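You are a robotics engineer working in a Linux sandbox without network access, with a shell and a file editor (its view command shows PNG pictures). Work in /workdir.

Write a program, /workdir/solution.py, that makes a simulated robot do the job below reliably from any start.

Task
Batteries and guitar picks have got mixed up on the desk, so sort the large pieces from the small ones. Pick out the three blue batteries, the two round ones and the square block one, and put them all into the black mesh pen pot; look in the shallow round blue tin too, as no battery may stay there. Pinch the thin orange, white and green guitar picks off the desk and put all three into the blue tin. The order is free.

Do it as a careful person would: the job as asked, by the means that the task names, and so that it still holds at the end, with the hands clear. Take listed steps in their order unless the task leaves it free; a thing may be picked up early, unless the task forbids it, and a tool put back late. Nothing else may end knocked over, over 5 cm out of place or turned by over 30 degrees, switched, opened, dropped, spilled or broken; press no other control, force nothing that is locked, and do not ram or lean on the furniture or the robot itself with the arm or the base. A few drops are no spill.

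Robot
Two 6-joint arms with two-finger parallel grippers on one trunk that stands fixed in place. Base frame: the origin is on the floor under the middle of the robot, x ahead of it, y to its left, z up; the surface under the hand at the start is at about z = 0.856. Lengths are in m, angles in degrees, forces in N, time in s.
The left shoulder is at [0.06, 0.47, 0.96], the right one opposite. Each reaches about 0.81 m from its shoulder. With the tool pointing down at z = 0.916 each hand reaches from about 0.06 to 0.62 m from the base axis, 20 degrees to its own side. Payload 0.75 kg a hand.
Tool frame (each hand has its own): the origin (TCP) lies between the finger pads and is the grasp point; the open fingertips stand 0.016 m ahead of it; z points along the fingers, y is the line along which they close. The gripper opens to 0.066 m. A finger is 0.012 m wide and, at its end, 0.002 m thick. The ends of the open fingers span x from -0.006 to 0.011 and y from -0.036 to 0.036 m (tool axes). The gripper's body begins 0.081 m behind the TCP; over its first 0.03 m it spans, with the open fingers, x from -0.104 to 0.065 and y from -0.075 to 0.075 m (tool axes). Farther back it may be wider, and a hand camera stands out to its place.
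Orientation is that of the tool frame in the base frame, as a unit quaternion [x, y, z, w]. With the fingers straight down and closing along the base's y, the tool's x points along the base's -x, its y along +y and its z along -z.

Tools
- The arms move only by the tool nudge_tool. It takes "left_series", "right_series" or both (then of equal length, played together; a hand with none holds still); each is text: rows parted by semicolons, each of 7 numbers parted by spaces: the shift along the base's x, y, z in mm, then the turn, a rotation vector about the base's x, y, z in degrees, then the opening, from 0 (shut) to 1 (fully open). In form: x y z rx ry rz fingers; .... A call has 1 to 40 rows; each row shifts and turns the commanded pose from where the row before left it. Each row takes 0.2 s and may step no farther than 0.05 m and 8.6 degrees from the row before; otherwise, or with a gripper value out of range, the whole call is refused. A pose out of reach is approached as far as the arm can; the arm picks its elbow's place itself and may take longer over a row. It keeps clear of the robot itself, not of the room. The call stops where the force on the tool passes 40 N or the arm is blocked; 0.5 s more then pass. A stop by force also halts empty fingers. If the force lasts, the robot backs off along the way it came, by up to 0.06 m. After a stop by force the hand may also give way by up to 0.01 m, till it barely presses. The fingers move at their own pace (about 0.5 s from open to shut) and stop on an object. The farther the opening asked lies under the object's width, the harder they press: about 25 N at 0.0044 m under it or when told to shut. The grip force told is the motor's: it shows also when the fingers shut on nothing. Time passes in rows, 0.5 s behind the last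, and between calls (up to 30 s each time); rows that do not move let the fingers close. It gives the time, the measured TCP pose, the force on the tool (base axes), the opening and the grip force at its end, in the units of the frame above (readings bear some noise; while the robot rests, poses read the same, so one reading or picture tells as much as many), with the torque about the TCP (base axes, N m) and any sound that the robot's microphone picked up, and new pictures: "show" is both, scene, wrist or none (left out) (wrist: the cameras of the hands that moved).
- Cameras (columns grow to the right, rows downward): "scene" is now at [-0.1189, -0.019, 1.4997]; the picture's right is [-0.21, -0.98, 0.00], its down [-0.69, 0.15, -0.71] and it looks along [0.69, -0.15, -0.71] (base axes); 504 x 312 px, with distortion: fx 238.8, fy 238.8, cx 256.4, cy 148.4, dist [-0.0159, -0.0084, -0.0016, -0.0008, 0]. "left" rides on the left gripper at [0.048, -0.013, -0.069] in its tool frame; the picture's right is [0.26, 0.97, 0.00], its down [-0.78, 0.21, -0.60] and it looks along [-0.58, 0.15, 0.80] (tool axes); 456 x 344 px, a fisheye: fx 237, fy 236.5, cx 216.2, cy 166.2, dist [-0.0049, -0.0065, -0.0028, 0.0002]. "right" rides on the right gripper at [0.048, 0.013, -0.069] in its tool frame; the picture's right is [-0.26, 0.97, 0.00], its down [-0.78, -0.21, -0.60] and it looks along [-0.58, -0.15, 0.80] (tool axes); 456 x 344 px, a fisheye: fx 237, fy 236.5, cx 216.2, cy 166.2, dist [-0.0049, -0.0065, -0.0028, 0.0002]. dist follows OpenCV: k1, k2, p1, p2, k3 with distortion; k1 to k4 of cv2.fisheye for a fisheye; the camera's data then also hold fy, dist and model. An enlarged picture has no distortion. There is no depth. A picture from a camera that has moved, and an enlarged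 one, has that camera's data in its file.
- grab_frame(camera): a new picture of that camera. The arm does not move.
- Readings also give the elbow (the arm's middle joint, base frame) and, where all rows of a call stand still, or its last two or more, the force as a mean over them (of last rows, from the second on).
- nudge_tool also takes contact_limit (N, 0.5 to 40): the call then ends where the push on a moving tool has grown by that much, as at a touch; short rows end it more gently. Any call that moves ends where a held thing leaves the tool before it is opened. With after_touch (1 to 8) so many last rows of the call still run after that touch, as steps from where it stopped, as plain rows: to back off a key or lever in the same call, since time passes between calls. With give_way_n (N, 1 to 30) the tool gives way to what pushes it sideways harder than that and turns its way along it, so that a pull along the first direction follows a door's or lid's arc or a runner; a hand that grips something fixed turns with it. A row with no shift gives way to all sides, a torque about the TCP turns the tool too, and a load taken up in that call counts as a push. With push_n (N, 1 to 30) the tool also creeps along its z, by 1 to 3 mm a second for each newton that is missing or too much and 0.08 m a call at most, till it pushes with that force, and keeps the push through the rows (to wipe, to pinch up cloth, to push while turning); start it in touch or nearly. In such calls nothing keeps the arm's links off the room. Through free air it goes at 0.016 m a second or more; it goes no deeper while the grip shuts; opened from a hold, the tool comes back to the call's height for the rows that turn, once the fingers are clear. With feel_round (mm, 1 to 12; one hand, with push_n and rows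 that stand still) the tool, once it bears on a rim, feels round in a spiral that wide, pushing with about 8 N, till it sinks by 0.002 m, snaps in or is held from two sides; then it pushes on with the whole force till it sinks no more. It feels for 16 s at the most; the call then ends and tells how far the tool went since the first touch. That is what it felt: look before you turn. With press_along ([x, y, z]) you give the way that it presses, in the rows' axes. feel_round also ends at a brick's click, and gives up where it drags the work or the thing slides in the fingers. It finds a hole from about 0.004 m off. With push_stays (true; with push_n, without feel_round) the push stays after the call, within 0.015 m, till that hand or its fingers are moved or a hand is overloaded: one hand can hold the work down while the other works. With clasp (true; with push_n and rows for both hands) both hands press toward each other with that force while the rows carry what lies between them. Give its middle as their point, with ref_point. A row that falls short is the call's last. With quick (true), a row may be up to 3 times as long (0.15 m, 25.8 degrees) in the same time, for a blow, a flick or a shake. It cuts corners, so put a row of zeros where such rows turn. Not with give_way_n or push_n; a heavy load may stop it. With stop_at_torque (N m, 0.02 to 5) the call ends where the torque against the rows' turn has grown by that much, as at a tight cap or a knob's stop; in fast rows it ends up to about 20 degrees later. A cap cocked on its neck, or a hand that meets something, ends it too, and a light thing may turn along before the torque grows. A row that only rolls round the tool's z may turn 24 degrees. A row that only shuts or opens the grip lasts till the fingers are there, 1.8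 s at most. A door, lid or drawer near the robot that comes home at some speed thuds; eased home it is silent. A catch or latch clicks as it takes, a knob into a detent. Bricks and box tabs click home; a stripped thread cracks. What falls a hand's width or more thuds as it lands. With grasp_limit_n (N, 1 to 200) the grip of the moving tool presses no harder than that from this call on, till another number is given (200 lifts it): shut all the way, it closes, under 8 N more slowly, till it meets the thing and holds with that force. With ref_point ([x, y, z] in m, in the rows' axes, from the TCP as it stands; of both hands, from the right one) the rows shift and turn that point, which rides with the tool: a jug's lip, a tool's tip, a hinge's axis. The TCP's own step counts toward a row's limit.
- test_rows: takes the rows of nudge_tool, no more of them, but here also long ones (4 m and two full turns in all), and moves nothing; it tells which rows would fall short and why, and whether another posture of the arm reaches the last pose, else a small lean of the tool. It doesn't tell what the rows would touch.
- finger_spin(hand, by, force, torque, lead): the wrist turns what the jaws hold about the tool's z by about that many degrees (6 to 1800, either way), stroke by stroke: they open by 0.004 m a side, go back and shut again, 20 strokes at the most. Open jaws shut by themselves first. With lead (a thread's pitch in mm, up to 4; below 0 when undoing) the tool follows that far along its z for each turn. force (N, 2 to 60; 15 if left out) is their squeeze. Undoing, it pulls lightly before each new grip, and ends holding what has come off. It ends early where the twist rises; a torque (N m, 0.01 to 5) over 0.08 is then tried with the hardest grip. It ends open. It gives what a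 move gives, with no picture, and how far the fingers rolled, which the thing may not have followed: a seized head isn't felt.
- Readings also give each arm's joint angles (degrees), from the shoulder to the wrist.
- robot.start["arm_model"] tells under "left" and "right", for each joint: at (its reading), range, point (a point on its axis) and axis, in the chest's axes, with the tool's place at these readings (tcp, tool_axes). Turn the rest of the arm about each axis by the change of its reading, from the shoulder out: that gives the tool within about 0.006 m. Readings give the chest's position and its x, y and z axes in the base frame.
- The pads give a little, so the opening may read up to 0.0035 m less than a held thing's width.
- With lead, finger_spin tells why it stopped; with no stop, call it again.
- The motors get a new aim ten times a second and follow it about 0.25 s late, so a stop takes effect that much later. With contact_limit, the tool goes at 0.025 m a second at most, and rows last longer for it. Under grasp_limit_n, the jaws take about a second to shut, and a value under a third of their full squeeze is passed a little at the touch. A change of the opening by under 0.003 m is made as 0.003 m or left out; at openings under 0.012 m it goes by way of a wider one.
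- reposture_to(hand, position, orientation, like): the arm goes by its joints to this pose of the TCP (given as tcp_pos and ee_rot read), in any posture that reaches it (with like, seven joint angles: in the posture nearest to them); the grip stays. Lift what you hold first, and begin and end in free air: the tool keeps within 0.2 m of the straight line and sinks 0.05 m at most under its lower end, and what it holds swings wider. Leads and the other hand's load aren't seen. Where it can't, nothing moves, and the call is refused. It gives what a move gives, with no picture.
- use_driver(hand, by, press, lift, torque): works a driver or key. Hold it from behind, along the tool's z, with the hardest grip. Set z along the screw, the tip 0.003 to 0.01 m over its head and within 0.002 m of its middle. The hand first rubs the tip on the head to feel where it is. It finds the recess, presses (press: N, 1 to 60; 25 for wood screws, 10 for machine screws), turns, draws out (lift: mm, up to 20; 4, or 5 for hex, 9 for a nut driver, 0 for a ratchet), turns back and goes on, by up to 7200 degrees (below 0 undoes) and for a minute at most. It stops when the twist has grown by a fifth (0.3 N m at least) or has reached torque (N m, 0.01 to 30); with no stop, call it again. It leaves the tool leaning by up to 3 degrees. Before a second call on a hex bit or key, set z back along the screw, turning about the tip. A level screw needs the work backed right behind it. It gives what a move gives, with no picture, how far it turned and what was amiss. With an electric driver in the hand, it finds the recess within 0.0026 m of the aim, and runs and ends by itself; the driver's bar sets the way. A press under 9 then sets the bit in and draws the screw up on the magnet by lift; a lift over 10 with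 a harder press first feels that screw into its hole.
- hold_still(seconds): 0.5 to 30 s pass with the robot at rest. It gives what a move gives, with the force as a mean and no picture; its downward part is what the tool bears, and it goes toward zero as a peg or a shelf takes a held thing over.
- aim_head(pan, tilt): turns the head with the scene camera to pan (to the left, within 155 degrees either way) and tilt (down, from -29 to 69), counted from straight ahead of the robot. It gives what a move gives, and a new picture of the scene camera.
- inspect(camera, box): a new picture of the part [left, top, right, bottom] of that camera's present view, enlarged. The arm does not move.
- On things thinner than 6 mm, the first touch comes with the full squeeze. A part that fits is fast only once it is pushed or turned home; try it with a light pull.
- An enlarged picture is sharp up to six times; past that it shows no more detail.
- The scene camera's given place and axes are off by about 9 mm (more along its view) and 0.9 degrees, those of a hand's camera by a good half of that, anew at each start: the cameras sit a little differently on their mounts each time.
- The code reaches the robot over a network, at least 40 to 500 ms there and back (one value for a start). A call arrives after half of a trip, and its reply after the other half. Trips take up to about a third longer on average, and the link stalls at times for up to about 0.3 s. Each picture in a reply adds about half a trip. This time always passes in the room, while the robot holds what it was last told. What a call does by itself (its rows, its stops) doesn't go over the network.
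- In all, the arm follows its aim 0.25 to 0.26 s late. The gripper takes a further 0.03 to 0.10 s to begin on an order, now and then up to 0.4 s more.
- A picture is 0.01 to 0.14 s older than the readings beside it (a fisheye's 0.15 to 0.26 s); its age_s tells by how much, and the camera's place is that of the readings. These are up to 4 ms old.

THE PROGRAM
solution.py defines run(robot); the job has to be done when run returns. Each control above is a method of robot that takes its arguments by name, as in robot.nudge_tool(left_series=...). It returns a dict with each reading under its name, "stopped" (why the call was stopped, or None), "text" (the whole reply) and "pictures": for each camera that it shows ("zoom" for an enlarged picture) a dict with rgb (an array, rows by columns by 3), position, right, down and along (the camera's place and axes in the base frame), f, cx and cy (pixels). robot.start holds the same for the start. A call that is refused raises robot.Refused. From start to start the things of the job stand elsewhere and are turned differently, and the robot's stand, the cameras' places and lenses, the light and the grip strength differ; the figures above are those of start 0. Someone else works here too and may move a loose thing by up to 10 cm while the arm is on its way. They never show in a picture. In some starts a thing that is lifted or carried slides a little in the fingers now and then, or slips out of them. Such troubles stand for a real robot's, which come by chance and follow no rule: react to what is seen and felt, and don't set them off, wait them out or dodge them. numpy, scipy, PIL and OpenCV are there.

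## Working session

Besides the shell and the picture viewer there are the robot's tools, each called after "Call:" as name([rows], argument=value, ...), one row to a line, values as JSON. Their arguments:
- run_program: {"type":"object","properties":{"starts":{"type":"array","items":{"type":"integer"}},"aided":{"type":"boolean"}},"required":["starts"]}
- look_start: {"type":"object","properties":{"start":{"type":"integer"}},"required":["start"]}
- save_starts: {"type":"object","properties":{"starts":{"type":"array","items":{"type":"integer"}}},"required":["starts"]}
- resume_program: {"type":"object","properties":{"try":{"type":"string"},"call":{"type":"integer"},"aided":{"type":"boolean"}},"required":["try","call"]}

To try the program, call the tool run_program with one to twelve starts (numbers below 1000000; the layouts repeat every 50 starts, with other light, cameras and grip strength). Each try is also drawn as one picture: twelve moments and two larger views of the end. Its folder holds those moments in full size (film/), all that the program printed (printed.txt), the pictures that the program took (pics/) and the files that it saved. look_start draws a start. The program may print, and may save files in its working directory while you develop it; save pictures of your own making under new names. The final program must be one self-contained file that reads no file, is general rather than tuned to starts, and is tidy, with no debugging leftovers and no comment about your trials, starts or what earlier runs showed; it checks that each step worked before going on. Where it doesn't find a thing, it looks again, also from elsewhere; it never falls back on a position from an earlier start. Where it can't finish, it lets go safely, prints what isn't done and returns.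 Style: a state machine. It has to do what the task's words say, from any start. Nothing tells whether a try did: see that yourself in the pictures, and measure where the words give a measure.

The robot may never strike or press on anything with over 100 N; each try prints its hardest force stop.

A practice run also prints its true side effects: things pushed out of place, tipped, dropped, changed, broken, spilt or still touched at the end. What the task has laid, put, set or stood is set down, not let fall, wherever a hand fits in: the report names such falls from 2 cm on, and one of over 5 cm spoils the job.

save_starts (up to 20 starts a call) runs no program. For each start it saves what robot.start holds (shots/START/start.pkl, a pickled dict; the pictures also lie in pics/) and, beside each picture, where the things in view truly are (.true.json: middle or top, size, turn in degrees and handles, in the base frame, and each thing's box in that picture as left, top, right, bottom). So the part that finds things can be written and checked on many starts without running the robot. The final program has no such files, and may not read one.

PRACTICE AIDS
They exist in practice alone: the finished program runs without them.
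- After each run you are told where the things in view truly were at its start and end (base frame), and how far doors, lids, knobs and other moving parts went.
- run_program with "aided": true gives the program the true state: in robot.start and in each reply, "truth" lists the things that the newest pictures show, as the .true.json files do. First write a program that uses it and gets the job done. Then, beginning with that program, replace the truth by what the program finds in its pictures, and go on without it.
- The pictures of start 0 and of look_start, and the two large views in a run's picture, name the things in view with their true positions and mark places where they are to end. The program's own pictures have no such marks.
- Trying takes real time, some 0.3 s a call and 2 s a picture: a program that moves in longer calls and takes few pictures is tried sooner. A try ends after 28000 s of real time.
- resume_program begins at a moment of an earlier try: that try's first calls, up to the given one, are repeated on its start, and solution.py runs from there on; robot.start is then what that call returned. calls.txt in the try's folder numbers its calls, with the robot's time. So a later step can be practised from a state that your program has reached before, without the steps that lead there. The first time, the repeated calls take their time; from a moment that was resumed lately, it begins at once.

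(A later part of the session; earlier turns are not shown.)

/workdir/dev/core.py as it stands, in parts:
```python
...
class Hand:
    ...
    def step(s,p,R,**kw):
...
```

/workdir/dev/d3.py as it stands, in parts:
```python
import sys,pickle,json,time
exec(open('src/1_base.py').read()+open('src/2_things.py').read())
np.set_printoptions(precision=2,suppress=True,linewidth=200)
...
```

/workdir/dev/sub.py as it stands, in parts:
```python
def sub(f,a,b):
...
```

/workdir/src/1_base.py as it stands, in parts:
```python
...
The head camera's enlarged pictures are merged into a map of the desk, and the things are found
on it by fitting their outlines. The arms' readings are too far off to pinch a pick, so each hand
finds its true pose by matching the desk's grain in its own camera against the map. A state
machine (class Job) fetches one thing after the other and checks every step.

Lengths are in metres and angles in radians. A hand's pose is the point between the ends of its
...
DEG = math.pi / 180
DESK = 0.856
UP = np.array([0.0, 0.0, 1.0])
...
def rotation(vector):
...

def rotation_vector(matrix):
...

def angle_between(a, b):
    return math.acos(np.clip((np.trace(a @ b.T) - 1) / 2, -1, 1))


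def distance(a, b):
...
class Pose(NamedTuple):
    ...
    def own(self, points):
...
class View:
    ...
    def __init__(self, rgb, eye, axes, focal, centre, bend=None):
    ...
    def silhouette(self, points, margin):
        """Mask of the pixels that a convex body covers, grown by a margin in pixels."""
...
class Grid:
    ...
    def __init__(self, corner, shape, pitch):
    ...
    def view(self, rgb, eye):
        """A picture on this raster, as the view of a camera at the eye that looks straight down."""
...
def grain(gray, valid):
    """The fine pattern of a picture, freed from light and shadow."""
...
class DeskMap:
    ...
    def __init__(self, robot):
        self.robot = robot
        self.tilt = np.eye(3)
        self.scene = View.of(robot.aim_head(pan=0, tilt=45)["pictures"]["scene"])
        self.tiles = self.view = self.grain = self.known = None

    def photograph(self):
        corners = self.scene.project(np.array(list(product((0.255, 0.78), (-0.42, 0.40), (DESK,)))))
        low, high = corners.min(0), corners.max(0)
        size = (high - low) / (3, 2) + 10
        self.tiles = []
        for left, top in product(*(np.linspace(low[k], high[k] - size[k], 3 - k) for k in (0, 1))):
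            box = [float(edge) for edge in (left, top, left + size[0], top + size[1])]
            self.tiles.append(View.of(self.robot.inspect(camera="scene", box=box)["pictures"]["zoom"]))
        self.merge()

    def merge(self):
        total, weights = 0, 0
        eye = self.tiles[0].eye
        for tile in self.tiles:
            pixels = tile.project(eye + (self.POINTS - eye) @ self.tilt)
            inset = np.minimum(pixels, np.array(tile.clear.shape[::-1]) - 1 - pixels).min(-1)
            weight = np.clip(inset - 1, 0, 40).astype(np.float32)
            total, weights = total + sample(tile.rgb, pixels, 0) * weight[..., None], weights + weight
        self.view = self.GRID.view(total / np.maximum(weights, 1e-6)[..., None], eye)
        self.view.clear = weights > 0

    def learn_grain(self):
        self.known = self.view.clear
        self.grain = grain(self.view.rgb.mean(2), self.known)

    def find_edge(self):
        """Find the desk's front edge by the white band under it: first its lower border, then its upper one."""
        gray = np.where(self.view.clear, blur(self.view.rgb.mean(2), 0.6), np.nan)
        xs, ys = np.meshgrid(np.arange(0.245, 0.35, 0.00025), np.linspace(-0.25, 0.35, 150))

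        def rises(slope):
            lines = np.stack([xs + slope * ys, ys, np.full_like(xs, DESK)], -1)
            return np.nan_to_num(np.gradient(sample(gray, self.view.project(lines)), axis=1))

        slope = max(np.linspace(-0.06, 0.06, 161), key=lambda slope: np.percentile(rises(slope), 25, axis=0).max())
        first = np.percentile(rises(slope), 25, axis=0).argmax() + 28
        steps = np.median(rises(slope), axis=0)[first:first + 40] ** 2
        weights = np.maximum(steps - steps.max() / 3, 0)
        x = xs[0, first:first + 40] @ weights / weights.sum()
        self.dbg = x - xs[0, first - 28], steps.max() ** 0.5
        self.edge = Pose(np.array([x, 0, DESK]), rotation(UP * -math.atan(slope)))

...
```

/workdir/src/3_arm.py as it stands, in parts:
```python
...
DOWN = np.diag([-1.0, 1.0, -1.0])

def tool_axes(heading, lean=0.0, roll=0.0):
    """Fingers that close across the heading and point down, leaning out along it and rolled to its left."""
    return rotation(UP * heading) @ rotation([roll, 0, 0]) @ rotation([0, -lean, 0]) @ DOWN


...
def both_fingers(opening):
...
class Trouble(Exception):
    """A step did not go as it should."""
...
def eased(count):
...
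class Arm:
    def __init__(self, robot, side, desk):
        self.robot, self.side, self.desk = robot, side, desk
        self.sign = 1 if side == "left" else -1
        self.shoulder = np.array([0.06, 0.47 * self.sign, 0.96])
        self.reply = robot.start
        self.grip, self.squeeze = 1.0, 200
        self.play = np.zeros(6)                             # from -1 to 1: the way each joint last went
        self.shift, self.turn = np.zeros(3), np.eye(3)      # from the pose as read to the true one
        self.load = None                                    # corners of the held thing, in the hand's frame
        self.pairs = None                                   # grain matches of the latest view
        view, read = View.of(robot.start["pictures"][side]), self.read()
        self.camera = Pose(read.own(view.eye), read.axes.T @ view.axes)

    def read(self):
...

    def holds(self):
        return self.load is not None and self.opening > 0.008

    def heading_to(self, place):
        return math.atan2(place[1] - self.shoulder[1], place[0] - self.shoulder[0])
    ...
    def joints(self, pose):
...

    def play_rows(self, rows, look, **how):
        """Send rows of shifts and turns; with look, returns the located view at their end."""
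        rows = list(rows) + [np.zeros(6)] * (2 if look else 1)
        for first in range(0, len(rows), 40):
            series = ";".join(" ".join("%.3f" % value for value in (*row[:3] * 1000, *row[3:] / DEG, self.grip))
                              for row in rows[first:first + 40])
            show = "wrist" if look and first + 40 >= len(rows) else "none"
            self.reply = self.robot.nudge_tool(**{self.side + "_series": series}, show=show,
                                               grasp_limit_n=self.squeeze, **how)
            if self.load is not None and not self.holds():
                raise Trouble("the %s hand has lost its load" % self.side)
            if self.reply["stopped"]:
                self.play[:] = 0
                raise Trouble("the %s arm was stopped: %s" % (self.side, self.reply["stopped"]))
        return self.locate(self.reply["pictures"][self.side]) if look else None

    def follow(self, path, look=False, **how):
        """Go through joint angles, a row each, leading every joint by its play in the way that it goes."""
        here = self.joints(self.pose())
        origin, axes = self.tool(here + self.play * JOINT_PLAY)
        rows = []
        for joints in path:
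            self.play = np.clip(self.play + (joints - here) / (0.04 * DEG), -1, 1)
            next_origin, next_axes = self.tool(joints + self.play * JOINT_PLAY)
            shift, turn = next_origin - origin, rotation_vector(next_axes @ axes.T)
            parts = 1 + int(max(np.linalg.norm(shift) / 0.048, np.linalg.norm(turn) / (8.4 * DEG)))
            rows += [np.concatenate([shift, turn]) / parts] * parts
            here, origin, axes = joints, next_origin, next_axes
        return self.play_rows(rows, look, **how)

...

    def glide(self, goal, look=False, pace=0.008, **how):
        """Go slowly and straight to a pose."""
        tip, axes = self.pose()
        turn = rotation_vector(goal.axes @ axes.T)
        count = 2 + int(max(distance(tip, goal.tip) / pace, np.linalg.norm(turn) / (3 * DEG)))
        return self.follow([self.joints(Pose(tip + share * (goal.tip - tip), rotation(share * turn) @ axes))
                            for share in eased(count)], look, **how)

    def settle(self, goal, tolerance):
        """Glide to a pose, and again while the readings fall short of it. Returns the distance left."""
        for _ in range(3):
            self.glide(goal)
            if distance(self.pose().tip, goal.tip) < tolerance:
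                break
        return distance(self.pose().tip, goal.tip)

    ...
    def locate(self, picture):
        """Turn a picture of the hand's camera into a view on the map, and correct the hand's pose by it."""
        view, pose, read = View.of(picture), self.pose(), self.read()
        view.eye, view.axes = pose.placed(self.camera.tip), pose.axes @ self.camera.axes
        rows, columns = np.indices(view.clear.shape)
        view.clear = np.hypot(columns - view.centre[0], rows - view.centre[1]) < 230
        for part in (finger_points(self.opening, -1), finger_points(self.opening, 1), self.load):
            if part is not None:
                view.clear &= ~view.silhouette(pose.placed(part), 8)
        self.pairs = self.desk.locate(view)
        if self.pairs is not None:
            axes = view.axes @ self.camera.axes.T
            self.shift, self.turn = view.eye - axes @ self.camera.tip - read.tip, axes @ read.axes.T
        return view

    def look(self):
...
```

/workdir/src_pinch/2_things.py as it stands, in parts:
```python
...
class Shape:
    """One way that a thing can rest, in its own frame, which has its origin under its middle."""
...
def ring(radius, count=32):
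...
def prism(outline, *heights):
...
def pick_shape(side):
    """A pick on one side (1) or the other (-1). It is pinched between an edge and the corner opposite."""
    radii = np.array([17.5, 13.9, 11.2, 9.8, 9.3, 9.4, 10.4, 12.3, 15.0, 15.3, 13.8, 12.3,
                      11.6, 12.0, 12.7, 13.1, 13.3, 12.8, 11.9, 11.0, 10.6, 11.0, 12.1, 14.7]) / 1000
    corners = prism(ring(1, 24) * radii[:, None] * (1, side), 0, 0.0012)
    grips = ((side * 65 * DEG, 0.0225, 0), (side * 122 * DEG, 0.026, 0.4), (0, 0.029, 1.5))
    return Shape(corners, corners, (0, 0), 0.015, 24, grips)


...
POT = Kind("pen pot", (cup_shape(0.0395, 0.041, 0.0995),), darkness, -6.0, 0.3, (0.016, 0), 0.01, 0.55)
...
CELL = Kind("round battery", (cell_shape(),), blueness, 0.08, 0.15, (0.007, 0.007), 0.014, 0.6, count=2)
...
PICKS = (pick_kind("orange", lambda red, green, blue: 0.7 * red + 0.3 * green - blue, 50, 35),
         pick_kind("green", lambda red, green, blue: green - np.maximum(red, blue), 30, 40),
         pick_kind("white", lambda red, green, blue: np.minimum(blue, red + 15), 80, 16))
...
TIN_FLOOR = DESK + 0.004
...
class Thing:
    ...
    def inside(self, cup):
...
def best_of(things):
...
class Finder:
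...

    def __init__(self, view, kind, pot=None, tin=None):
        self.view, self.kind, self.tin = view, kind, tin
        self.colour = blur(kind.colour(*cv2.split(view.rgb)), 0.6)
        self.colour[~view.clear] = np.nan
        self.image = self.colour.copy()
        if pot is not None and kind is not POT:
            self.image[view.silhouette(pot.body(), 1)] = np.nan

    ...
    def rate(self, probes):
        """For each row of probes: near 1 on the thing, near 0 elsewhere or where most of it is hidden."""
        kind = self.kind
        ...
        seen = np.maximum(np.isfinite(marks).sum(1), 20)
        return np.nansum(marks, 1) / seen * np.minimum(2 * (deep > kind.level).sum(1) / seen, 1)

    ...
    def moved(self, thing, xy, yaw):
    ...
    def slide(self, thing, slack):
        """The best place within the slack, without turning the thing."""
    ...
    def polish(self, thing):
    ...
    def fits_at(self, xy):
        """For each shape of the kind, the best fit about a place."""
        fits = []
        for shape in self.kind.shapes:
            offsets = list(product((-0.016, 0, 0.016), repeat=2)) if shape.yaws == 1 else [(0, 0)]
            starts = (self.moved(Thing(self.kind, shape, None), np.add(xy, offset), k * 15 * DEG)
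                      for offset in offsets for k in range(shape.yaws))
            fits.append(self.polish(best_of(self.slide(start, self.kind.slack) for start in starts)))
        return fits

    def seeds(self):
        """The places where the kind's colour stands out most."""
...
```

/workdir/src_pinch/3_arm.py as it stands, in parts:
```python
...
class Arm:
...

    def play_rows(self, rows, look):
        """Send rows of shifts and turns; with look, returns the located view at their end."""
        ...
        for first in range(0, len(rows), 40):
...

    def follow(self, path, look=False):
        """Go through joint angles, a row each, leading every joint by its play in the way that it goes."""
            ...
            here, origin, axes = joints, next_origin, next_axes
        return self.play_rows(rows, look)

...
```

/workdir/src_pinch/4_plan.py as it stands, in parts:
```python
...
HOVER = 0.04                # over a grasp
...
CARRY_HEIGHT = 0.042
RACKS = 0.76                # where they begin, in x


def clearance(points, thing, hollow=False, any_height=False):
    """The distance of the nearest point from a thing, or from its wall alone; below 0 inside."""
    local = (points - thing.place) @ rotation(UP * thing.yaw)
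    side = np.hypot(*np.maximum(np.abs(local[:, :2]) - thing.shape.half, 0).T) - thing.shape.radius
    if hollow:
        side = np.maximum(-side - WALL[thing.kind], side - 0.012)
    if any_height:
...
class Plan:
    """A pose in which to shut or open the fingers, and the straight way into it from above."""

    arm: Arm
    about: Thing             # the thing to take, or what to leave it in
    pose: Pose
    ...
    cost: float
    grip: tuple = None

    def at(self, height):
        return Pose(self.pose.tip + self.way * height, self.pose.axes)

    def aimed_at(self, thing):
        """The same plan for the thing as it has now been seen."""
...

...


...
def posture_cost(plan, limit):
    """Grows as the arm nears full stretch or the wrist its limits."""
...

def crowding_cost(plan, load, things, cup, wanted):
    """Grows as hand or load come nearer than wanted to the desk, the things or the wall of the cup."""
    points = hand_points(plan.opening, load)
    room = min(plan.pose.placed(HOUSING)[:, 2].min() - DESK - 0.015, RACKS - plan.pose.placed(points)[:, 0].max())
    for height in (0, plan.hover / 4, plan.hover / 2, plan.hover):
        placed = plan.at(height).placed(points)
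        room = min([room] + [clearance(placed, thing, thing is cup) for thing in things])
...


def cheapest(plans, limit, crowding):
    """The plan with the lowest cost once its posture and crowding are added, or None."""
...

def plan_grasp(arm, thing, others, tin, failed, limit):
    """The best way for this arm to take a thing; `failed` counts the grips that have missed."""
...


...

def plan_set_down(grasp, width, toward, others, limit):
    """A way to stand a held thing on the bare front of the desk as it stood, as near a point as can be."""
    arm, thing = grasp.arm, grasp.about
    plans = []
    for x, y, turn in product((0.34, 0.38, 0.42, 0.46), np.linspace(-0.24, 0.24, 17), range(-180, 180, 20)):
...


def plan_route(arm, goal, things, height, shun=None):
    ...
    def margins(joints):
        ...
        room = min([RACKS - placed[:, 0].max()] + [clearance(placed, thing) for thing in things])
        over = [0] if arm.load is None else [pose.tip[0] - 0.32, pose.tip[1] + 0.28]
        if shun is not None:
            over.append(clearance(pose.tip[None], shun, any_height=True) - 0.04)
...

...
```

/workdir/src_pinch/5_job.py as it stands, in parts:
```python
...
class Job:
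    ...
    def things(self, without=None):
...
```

View /workdir/dev/t.png

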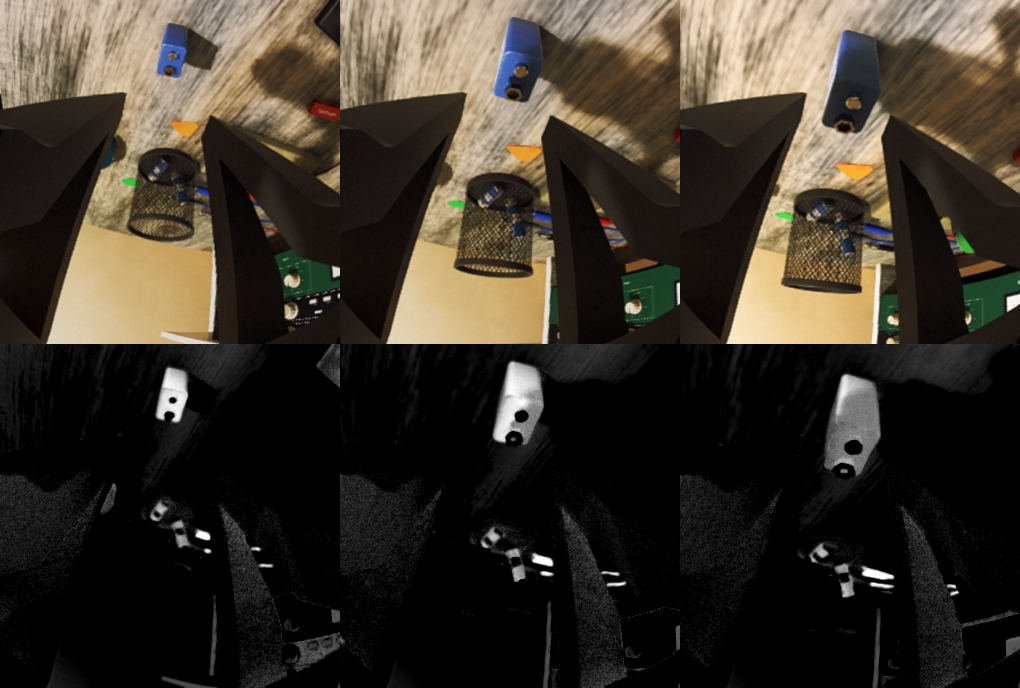

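```bash
cd /workdir; python - <<'E'
import sys; sys.path.insert(0,'dev')
from sub import sub
B,T,A,P,J='1_base.py','2_things.py','3_arm.py','4_plan.py','5_job.py'
# base
sub(B,'''on it by fitting their outlines. The arms' readings are too far off to pinch a pick, so each hand
finds its true pose by matching the desk's grain in its own camera against the map. A state
machine (class Job) fetches one thing after the other and checks every step.
''','''on it by fitting their outlines. The arms' readings are too far off for such small things, so each
hand finds its true pose by matching the desk's grain in its own camera against the map. A battery
is grasped from above. A pick is too thin for that: it is slid under the fingertips until its point
stands out over the desk's front edge, and is pinched there by its faces. A state machine
(class Job) fetches one thing after the other and checks every step.
''')
sub(B,'''def angle_between(a, b):
    return math.acos(np.clip((np.trace(a @ b.T) - 1) / 2, -1, 1))
''','''def wrapped(angle):
    return (angle + math.pi) % (2 * math.pi) - math.pi
''')
sub(B,'''        self.dbg = x - xs[0, first - 28], steps.max() ** 0.5
''','')
sub(B,'''        self.tiles = self.view = self.grain = self.known = None
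''','''        self.tiles = self.view = self.grain = self.known = None
        self.edge = None        # a frame on the front edge, with x into the desk and y along the edge
''')
sub(B,'''        self.view.clear = weights > 0

    def learn_grain(self):
        self.known = self.view.clear
        self.grain = grain(self.view.rgb.mean(2), self.known)
''','''        self.view.clear = weights > 0

    def learn(self):
        """Take the desk's front edge and its grain from the present map."""
        self.find_edge()
        self.known = self.view.clear & (self.edge.own(self.POINTS)[..., 0] > 0.001)
        self.grain = grain(self.view.rgb.mean(2), self.known)

    def hide_band(self, view):
        """Take the white band under the edge out of a view; a white pick does not show against it."""
        for y in np.arange(-0.4, 0.4, 0.04):
            band = np.array(list(product((0,), (y, y + 0.04), (0, -0.02))))
            view.clear &= ~view.silhouette(self.edge.placed(band), 1)
''')
sub(B,'''        self.merge()
        self.learn_grain()
''','''        self.merge()
        self.learn()
''')
# things
sub(T,'''    """A pick on one side (1) or the other (-1). It is pinched between an edge and the corner opposite."""''','''    """A pick on one side (1) or the other (-1), with its point along x."""''')
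sub(T,'''    grips = ((side * 65 * DEG, 0.0225, 0), (side * 122 * DEG, 0.026, 0.4), (0, 0.029, 1.5))
    return Shape(corners, corners, (0, 0), 0.015, 24, grips)''','''    return Shape(corners, corners, (0, 0), 0.015, 24)''')
sub(T,'''    def __init__(self, view, kind, pot=None, tin=None):
        self.view, self.kind, self.tin = view, kind, tin
''','''    def __init__(self, view, kind, pot=None, tin=None, shaded=False):
        self.view, self.kind, self.tin = view, kind, tin
        self.level = kind.level - shaded * kind.step
''')
sub(T,'np.minimum(2 * (deep > kind.level).sum(1) / seen, 1)','np.minimum(2 * (deep > self.level).sum(1) / seen, 1)')
sub(T,'''        fits = []
        for shape in self.kind.shapes:
            offsets = list(product((-0.016, 0, 0.016), repeat=2)) if shape.yaws == 1 else [(0, 0)]
            starts = (self.moved(Thing(self.kind, shape, None), np.add(xy, offset), k * 15 * DEG)
                      for offset in offsets for k in range(shape.yaws))
            fits.append(self.polish(best_of(self.slide(start, self.kind.slack) for start in starts)))
        return fits
''','''        fits = []
        for shape in self.kind.shapes:
            offsets = list(product((-0.016, 0, 0.016), repeat=2)) if shape.yaws == 1 else [(0, 0)]
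            rough = [self.slide(self.moved(Thing(self.kind, shape, None), np.add(xy, offset), k * 15 * DEG),
                                self.kind.slack) for offset in offsets for k in range(shape.yaws)]
            rough.sort(key=lambda fit: -fit.score)
            fits.append(best_of(map(self.polish, rough[:6 if shape.yaws == 1 else 2])))
        return fits
''')
# arm
sub(A,'''def tool_axes(heading, lean=0.0, roll=0.0):
    """Fingers that close across the heading and point down, leaning out along it and rolled to its left."""
    return rotation(UP * heading) @ rotation([roll, 0, 0]) @ rotation([0, -lean, 0]) @ DOWN
''','''def tool_axes(heading, lean=0.0, roll=0.0, spin=0.0):
    """Fingers that point down, leaning out along the heading and rolled to its left.

    They close across the heading unless they are spun about themselves.
    """
    return rotation(UP * heading) @ rotation([roll, 0, 0]) @ rotation([0, -lean, 0]) @ rotation(UP * spin) @ DOWN
''')
sub(A,'''        self.grip, self.squeeze = 1.0, 200
''','''        self.spin = self.sign * 90 * DEG                    # for a pinch by the faces, with the camera high
        self.grip = 1.0
''')
sub(A,'''    def holds(self):
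        return self.load is not None and self.opening > 0.008

''','')
sub(A,'''    def play_rows(self, rows, look, **how):''','''    def play_rows(self, rows, look):''')
sub(A,'''            self.reply = self.robot.nudge_tool(**{self.side + "_series": series}, show=show,
                                               grasp_limit_n=self.squeeze, **how)
            if self.load is not None and not self.holds():
                raise Trouble("the %s hand has lost its load" % self.side)
            if self.reply["stopped"]:
                self.play[:] = 0
                raise Trouble("the %s arm was stopped: %s" % (self.side, self.reply["stopped"]))
''','''            before = self.opening
            self.reply = self.robot.nudge_tool(**{self.side + "_series": series}, show=show)
            stopped = self.reply["stopped"] or ""
            if stopped:
                self.play[:] = 0
            if self.load is not None and ("left the tool" in stopped or self.opening < min(before - 0.005, 0.008)):
                self.load = None
                raise Trouble("the %s hand has lost its load" % self.side)
            if stopped:
                raise Trouble("the %s arm was %s" % (self.side, stopped))
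''')
sub(A,'def follow(self, path, look=False, **how):','def follow(self, path, look=False):')
sub(A,'return self.play_rows(rows, look, **how)','return self.play_rows(rows, look)')
s=open('src/'+A).read(); a=s.index('    def glide(self'); b=s.index('    def settle(self')
s=s[:a]+'''    def glide(self, *poses, look=False, pace=0.008):
        """Go slowly and straight from pose to pose."""
        path = []
        for (tip, axes), goal in zip((self.pose(), *poses), poses):
            turn = rotation_vector(goal.axes @ axes.T)
            count = 2 + int(max(distance(tip, goal.tip) / pace, np.linalg.norm(turn) / (3 * DEG)))
            path += [self.joints(Pose(tip + share * (goal.tip - tip), rotation(share * turn) @ axes))
                     for share in eased(count)]
        return self.follow(path, look)

'''+s[b:]
open('src/'+A,'w').write(s)
sub(A,'''            self.shift, self.turn = view.eye - axes @ self.camera.tip - read.tip, axes @ read.axes.T
''','''            self.shift, self.turn = view.eye - axes @ self.camera.tip - read.tip, axes @ read.axes.T
        self.desk.hide_band(view)
''')
# plan
sub(P,'''    """A pose in which to shut or open the fingers, and the straight way into it from above."""''','''    """A pose in which to work on a thing, and the straight way into it from above."""''')
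sub(P,'''    about: Thing             # the thing to take, or what to leave it in''','''    about: Thing             # the thing to take or slide, or what to leave it in''')
sub(P,'''    grip: tuple = None

''','''    grip: tuple = None       # for taking: one of the shape's grips ...
    load: np.ndarray = None  # ... and the thing's corners in the hand's frame
    goal: Thing = None       # for sliding: the thing as it is to lie

''')
s=open('src/'+P).read(); a=s.index('def plan_grasp('); b=s.index('def plan_set_down(')
s=s[:a]+'''def plan_grasp(arm, battery, others, tin, failed, limit):
    """The best way for this arm to take a battery; `failed` counts the grips that have missed."""
    rolls = (0, -8, 8, -16, 16, -24, 24) if battery.kind is CELL else (0, -8, 8)
    easy_lean = 5 if battery.kind is CELL else 20
    plans = []
    for grip, flip, lean, roll in product(battery.shape.grips, (-90, 90), range(-20, 50, 5), rolls):
        direction, width, cost = grip
        heading = battery.yaw + direction + flip * DEG
        if math.cos(heading - arm.heading_to(battery.place)) < -0.45:
            continue
        axes = tool_axes(heading, lean * DEG, roll * DEG)
        ends = np.array(list(product((-0.005, 0.005), (-width / 2, width / 2), (0,)))) @ axes.T
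        pose = Pose(battery.place + UP * max(battery.shape.grip_height, 0.0005 - ends[:, 2].min()), axes)
        cost += ((lean - easy_lean) / 25) ** 2 + (roll / 10) ** 2 + 1.5 * failed[battery.kind, grip]
        for (way, way_cost), (gap, gap_cost) in product(((UP, 0), (axes[:, 2] / axes[2, 2], 0.1)),
                                                        ((0.007, 0), (0.004, 1.5))):
            plans.append(Plan(arm, battery, pose, way, HOVER, width + 2 * gap, cost + way_cost + gap_cost,
                              grip, pose.own(battery.body())))
    cup = tin if battery.inside(tin) else None
    return cheapest(plans, limit, lambda plan: crowding_cost(plan, None, others, cup, 0.015))


def slides_clear(start, end, others):
    """Whether a pick can slide straight between two places and keep its distance from the other things."""
    way = np.linspace(start, end, 25)
    return all(clearance(way, other, any_height=True) > min(0.03, clearance(way[:1], other, any_height=True) - 0.001)
               for other in others)


def is_berth(along, edge, others):
    """Whether there is room for a pinch at this place along the front edge."""
    spot = edge.placed(np.array([[BERTH_INSET, along, 0]]))
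    return BERTHS[0] - 0.025 < along < BERTHS[-1] + 0.025 and all(
        clearance(spot, other, any_height=True) > 0.035 for other in others)


def turn_outward(pick, edge):
    """The turn after which a pick points out over the edge."""
    return wrapped(rotation_vector(edge.axes)[2] + math.pi - pick.yaw)


def overhang(pick, edge):
    return -edge.own(pick.body())[:, 0].min()


def slide_goals(pick, others, edge, any_corner):
    """Places to slide a pick to next, each with the turn to give it on the way and a cost.

    The pick goes to a berth just short of the edge, round other things if need be, and from there
    straight out. It turns only while it slides, so a large turn calls for a berth farther off.
    """
    inset, along, _ = edge.own(pick.place)
    turn = 0 if any_corner else turn_outward(pick, edge)
    if inset < BERTH_INSET + 0.015 and abs(turn) < 30 * DEG and is_berth(along, edge, others):
        last = max(overhang(pick, edge) + inset - 0.0125, LEAST_INSET)
        return [(edge.placed(np.array([last, along, 0])), turn * min(max(inset - last, 0) / 0.025, 1), 0)]
    berths = [edge.placed(np.array([BERTH_INSET, y, 0])) for y in BERTHS if is_berth(y, edge, others)]
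    ways = [(berth, 0) for berth in berths if slides_clear(pick.place, berth, others)]
    for stop in pick.place + prism(np.concatenate([ring(radius, 16) for radius in (0.03, 0.06, 0.1)]), 0):
        x, y, _ = edge.own(stop)
        if 0.04 < x < max(inset, 0.24) and min(along, BERTHS[0]) <= y < 0.3 and slides_clear(pick.place, stop, others):
            onward = (distance(stop, berth) for berth in sorted(berths, key=lambda berth: distance(stop, berth))
                      if slides_clear(stop, berth, others))
            ways.append((stop, 0.15 + next(onward, 0.3 + 2 * x)))
    goals = []
    for place, onward in ways:
        length = distance(pick.place, place)
        if length > 0.015:
            stroke = min(length, LONGEST_STROKE)
            most = min(stroke * TURN_RATE, 80 * DEG)
            cost = (length + onward) / 0.1 + max(abs(turn) - length * TURN_RATE - 10 * DEG, 0) / (30 * DEG)
            goals.append((pick.place + (place - pick.place) * stroke / length, np.clip(turn, -most, most), cost))
    return goals


def plan_slide(arm, pick, goals, others, limit):
    """The best way for this arm to slide a pick toward one of the goals, under the lower corners of its fingertips."""
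    plans = []
    for offset, lean in product(range(-100, 101, 20), (10, 20, 30, 40)):
        axes = tool_axes(arm.heading_to(pick.place) + offset * DEG, lean * DEG)
        pose = Pose(pick.placed(np.array([-0.002, 0, pick.shape.height])) - 0.0055 * axes[:, 0], axes)
        start = Plan(arm, pick, pose, UP, 0.035, 0.03, ((lean - 20) / 20) ** 2)
        crowding = posture_cost(start, limit) < math.inf and crowding_cost(start, None, others, None, 0.02)
        if crowding is not False and crowding < math.inf:
            for (place, turn, cost), share in product(goals, (1, 0.5, 0)):
                goal = replace(pick, place=place, yaw=pick.yaw + share * turn)
                cost += start.cost + crowding + (1 - share) * abs(turn) / (25 * DEG)
                plans.append(replace(start, cost=cost, goal=goal))

    def cost_on_the_way(plan):
        stages = [plan.aimed_at(replace(pick, place=pick.place + share * (plan.goal.place - pick.place),
                                        yaw=pick.yaw + share * (plan.goal.yaw - pick.yaw)))
                  for share in (0.25, 0.5, 0.75, 1)]
        return posture_cost(stages[-1], limit) + max(crowding_cost(stage, None, others, None, 0.02, (0,))
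                                                     for stage in stages)

    return cheapest(plans, limit, cost_on_the_way)


def plan_pinch(arm, pick, edge):
    """The way for this arm to pinch what a pick has over the edge, or None if that is not on its side.

    The robot's trunk keeps the hand from lying level, so the lower finger tips the pick up as it shuts.
    """
    body = edge.own(pick.body())
    along = np.average(body[:, 1], weights=np.maximum(-body[:, 0], 0))
    if along * arm.sign < -0.03:
        return None
    flat = Pose(edge.placed(np.array([-PINCH_GAP, along, 0])), edge.axes @ tool_axes(0, 90 * DEG, 0, arm.spin))
    axes = edge.axes @ tool_axes(0, 90 * DEG - PINCH_PITCH, 0, arm.spin)
    rise = body[:, 0].max() * math.sin(PINCH_PITCH)
    pose = Pose(flat.tip + edge.axes @ (rise * math.tan(PINCH_PITCH), 0, rise), axes)
    return Plan(arm, pick, pose, axes[:, 2] / axes[2, 2], 0.018, 0.044, -along * arm.sign / 0.02,
                load=flat.own(pick.body()))


def plan_release(arm, load, width, cup, others, spots, limit):
    """The best way to lower a load into the pot or the tin, there away from the spots already taken."""
    opening = width + 0.007
    points = np.concatenate([both_fingers(opening), load])
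    rim = DESK + cup.shape.height
    plans = []
    for lean, swing in product(range(0, 66, 5), (0, -20, 20, -45, 45)):
        heading = arm.heading_to(cup.place) + swing * DEG
        axes = tool_axes(heading, lean * DEG, 0, 0 if cup.kind is POT else arm.spin)
        lowest = (points @ axes.T)[:, 2].min()
        cost = ((lean - (0 if cup.kind is POT else 35)) / 35) ** 2 + (swing / 40) ** 2
        if cup.kind is POT:
            places = product((-0.008, -0.002, 0.004, 0.01), (0,), rim + np.array([-24, -18, -12, -6, 0, 8]) / 1000)
        else:
            places = product((-0.016, -0.008, 0, 0.008), (-0.01, 0, 0.01), (TIN_FLOOR + 0.003 - lowest,))
        for ahead, aside, z in places:
            tip = np.append(cup.place[:2], z) + rotation(UP * heading) @ (ahead, aside, 0)
            if cup.kind is POT:
                extra = (z - rim + 0.024) / 0.012
            else:
                extra = sum(max(1 - distance(tip[:2], spot) / 0.025, 0) for spot in spots)
            plans.append(Plan(arm, cup, Pose(tip, axes), UP, rim + 0.014 - lowest - z, opening, cost + extra))
    return cheapest(plans, limit, lambda plan: crowding_cost(plan, load, others + [cup], cup, 0.011))


'''+s[b:]
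open('src/'+P,'w').write(s)
sub(P,'''RACKS = 0.76                # where they begin, in x
''','''RACKS = 0.76                # where they begin, in x
BERTHS = np.linspace(-0.21, 0.25, 24)     # places along the front edge at which a pick can be pinched
BERTH_INSET = 0.022         # from the edge to a pick's middle, before its last slide
LEAST_INSET = 0.003         # the same, at which it still lies safely
LONGEST_STROKE = 0.13
TURN_RATE = 800 * DEG       # by which a pick can be turned for each metre that it slides
PINCH_PITCH = 30 * DEG      # of the fingers, below level
PINCH_GAP = 0.0015          # by which the lower fingertip passes the edge
''')
sub(P,'''def crowding_cost(plan, load, things, cup, wanted):
    """Grows as hand or load come nearer than wanted to the desk, the things or the wall of the cup."""''','''def crowding_cost(plan, load, things, cup, wanted, shares=(0, 0.25, 0.5, 1)):
    """Grows as hand or load come nearer than wanted to the desk, the things or the wall of the cup."""''')
sub(P,'''    for height in (0, plan.hover / 4, plan.hover / 2, plan.hover):
        placed = plan.at(height).placed(points)''','''    for share in shares:
        placed = plan.at(share * plan.hover).placed(points)''')
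sub(P,'''    """A way to stand a held thing on the bare front of the desk as it stood, as near a point as can be."""
    arm, thing = grasp.arm, grasp.about
''','''    """A way to put a held thing on the bare front of the desk, as near a point as can be."""
    arm, thing = grasp.arm, grasp.about
    if thing.kind in PICKS:
        axes = tool_axes(0, 35 * DEG, 0, arm.spin)
        grasp = replace(grasp, pose=Pose(thing.place - UP * (arm.load @ axes.T)[:, 2].min(), axes), way=UP)
''')
sub(P,'''        over = [0] if arm.load is None else [pose.tip[0] - 0.32, pose.tip[1] + 0.28]
''','''        over = [0] if arm.load is None else list(arm.desk.edge.own(pose.tip)[:2] + (-0.03, 0.27))
''')
E
grep -n "holds\|learn_grain\|angle_between" src/*.py
```

```text
src/3_arm.py:99:JOINT_PLAY = np.array([0.1, 0.8, 0.4, 0.15, 0.15, 0.15]) * DEG     # by which friction holds a joint back
src/5_job.py:168:        self.desk.learn_grain()
src/5_job.py:188:        self.desk.learn_grain()
src/5_job.py:329:            if not arm.holds():
src/5_job.py:333:        if any(arm.holds() for arm in self.arms):
src/5_job.py:347:            if arm.holds():
```

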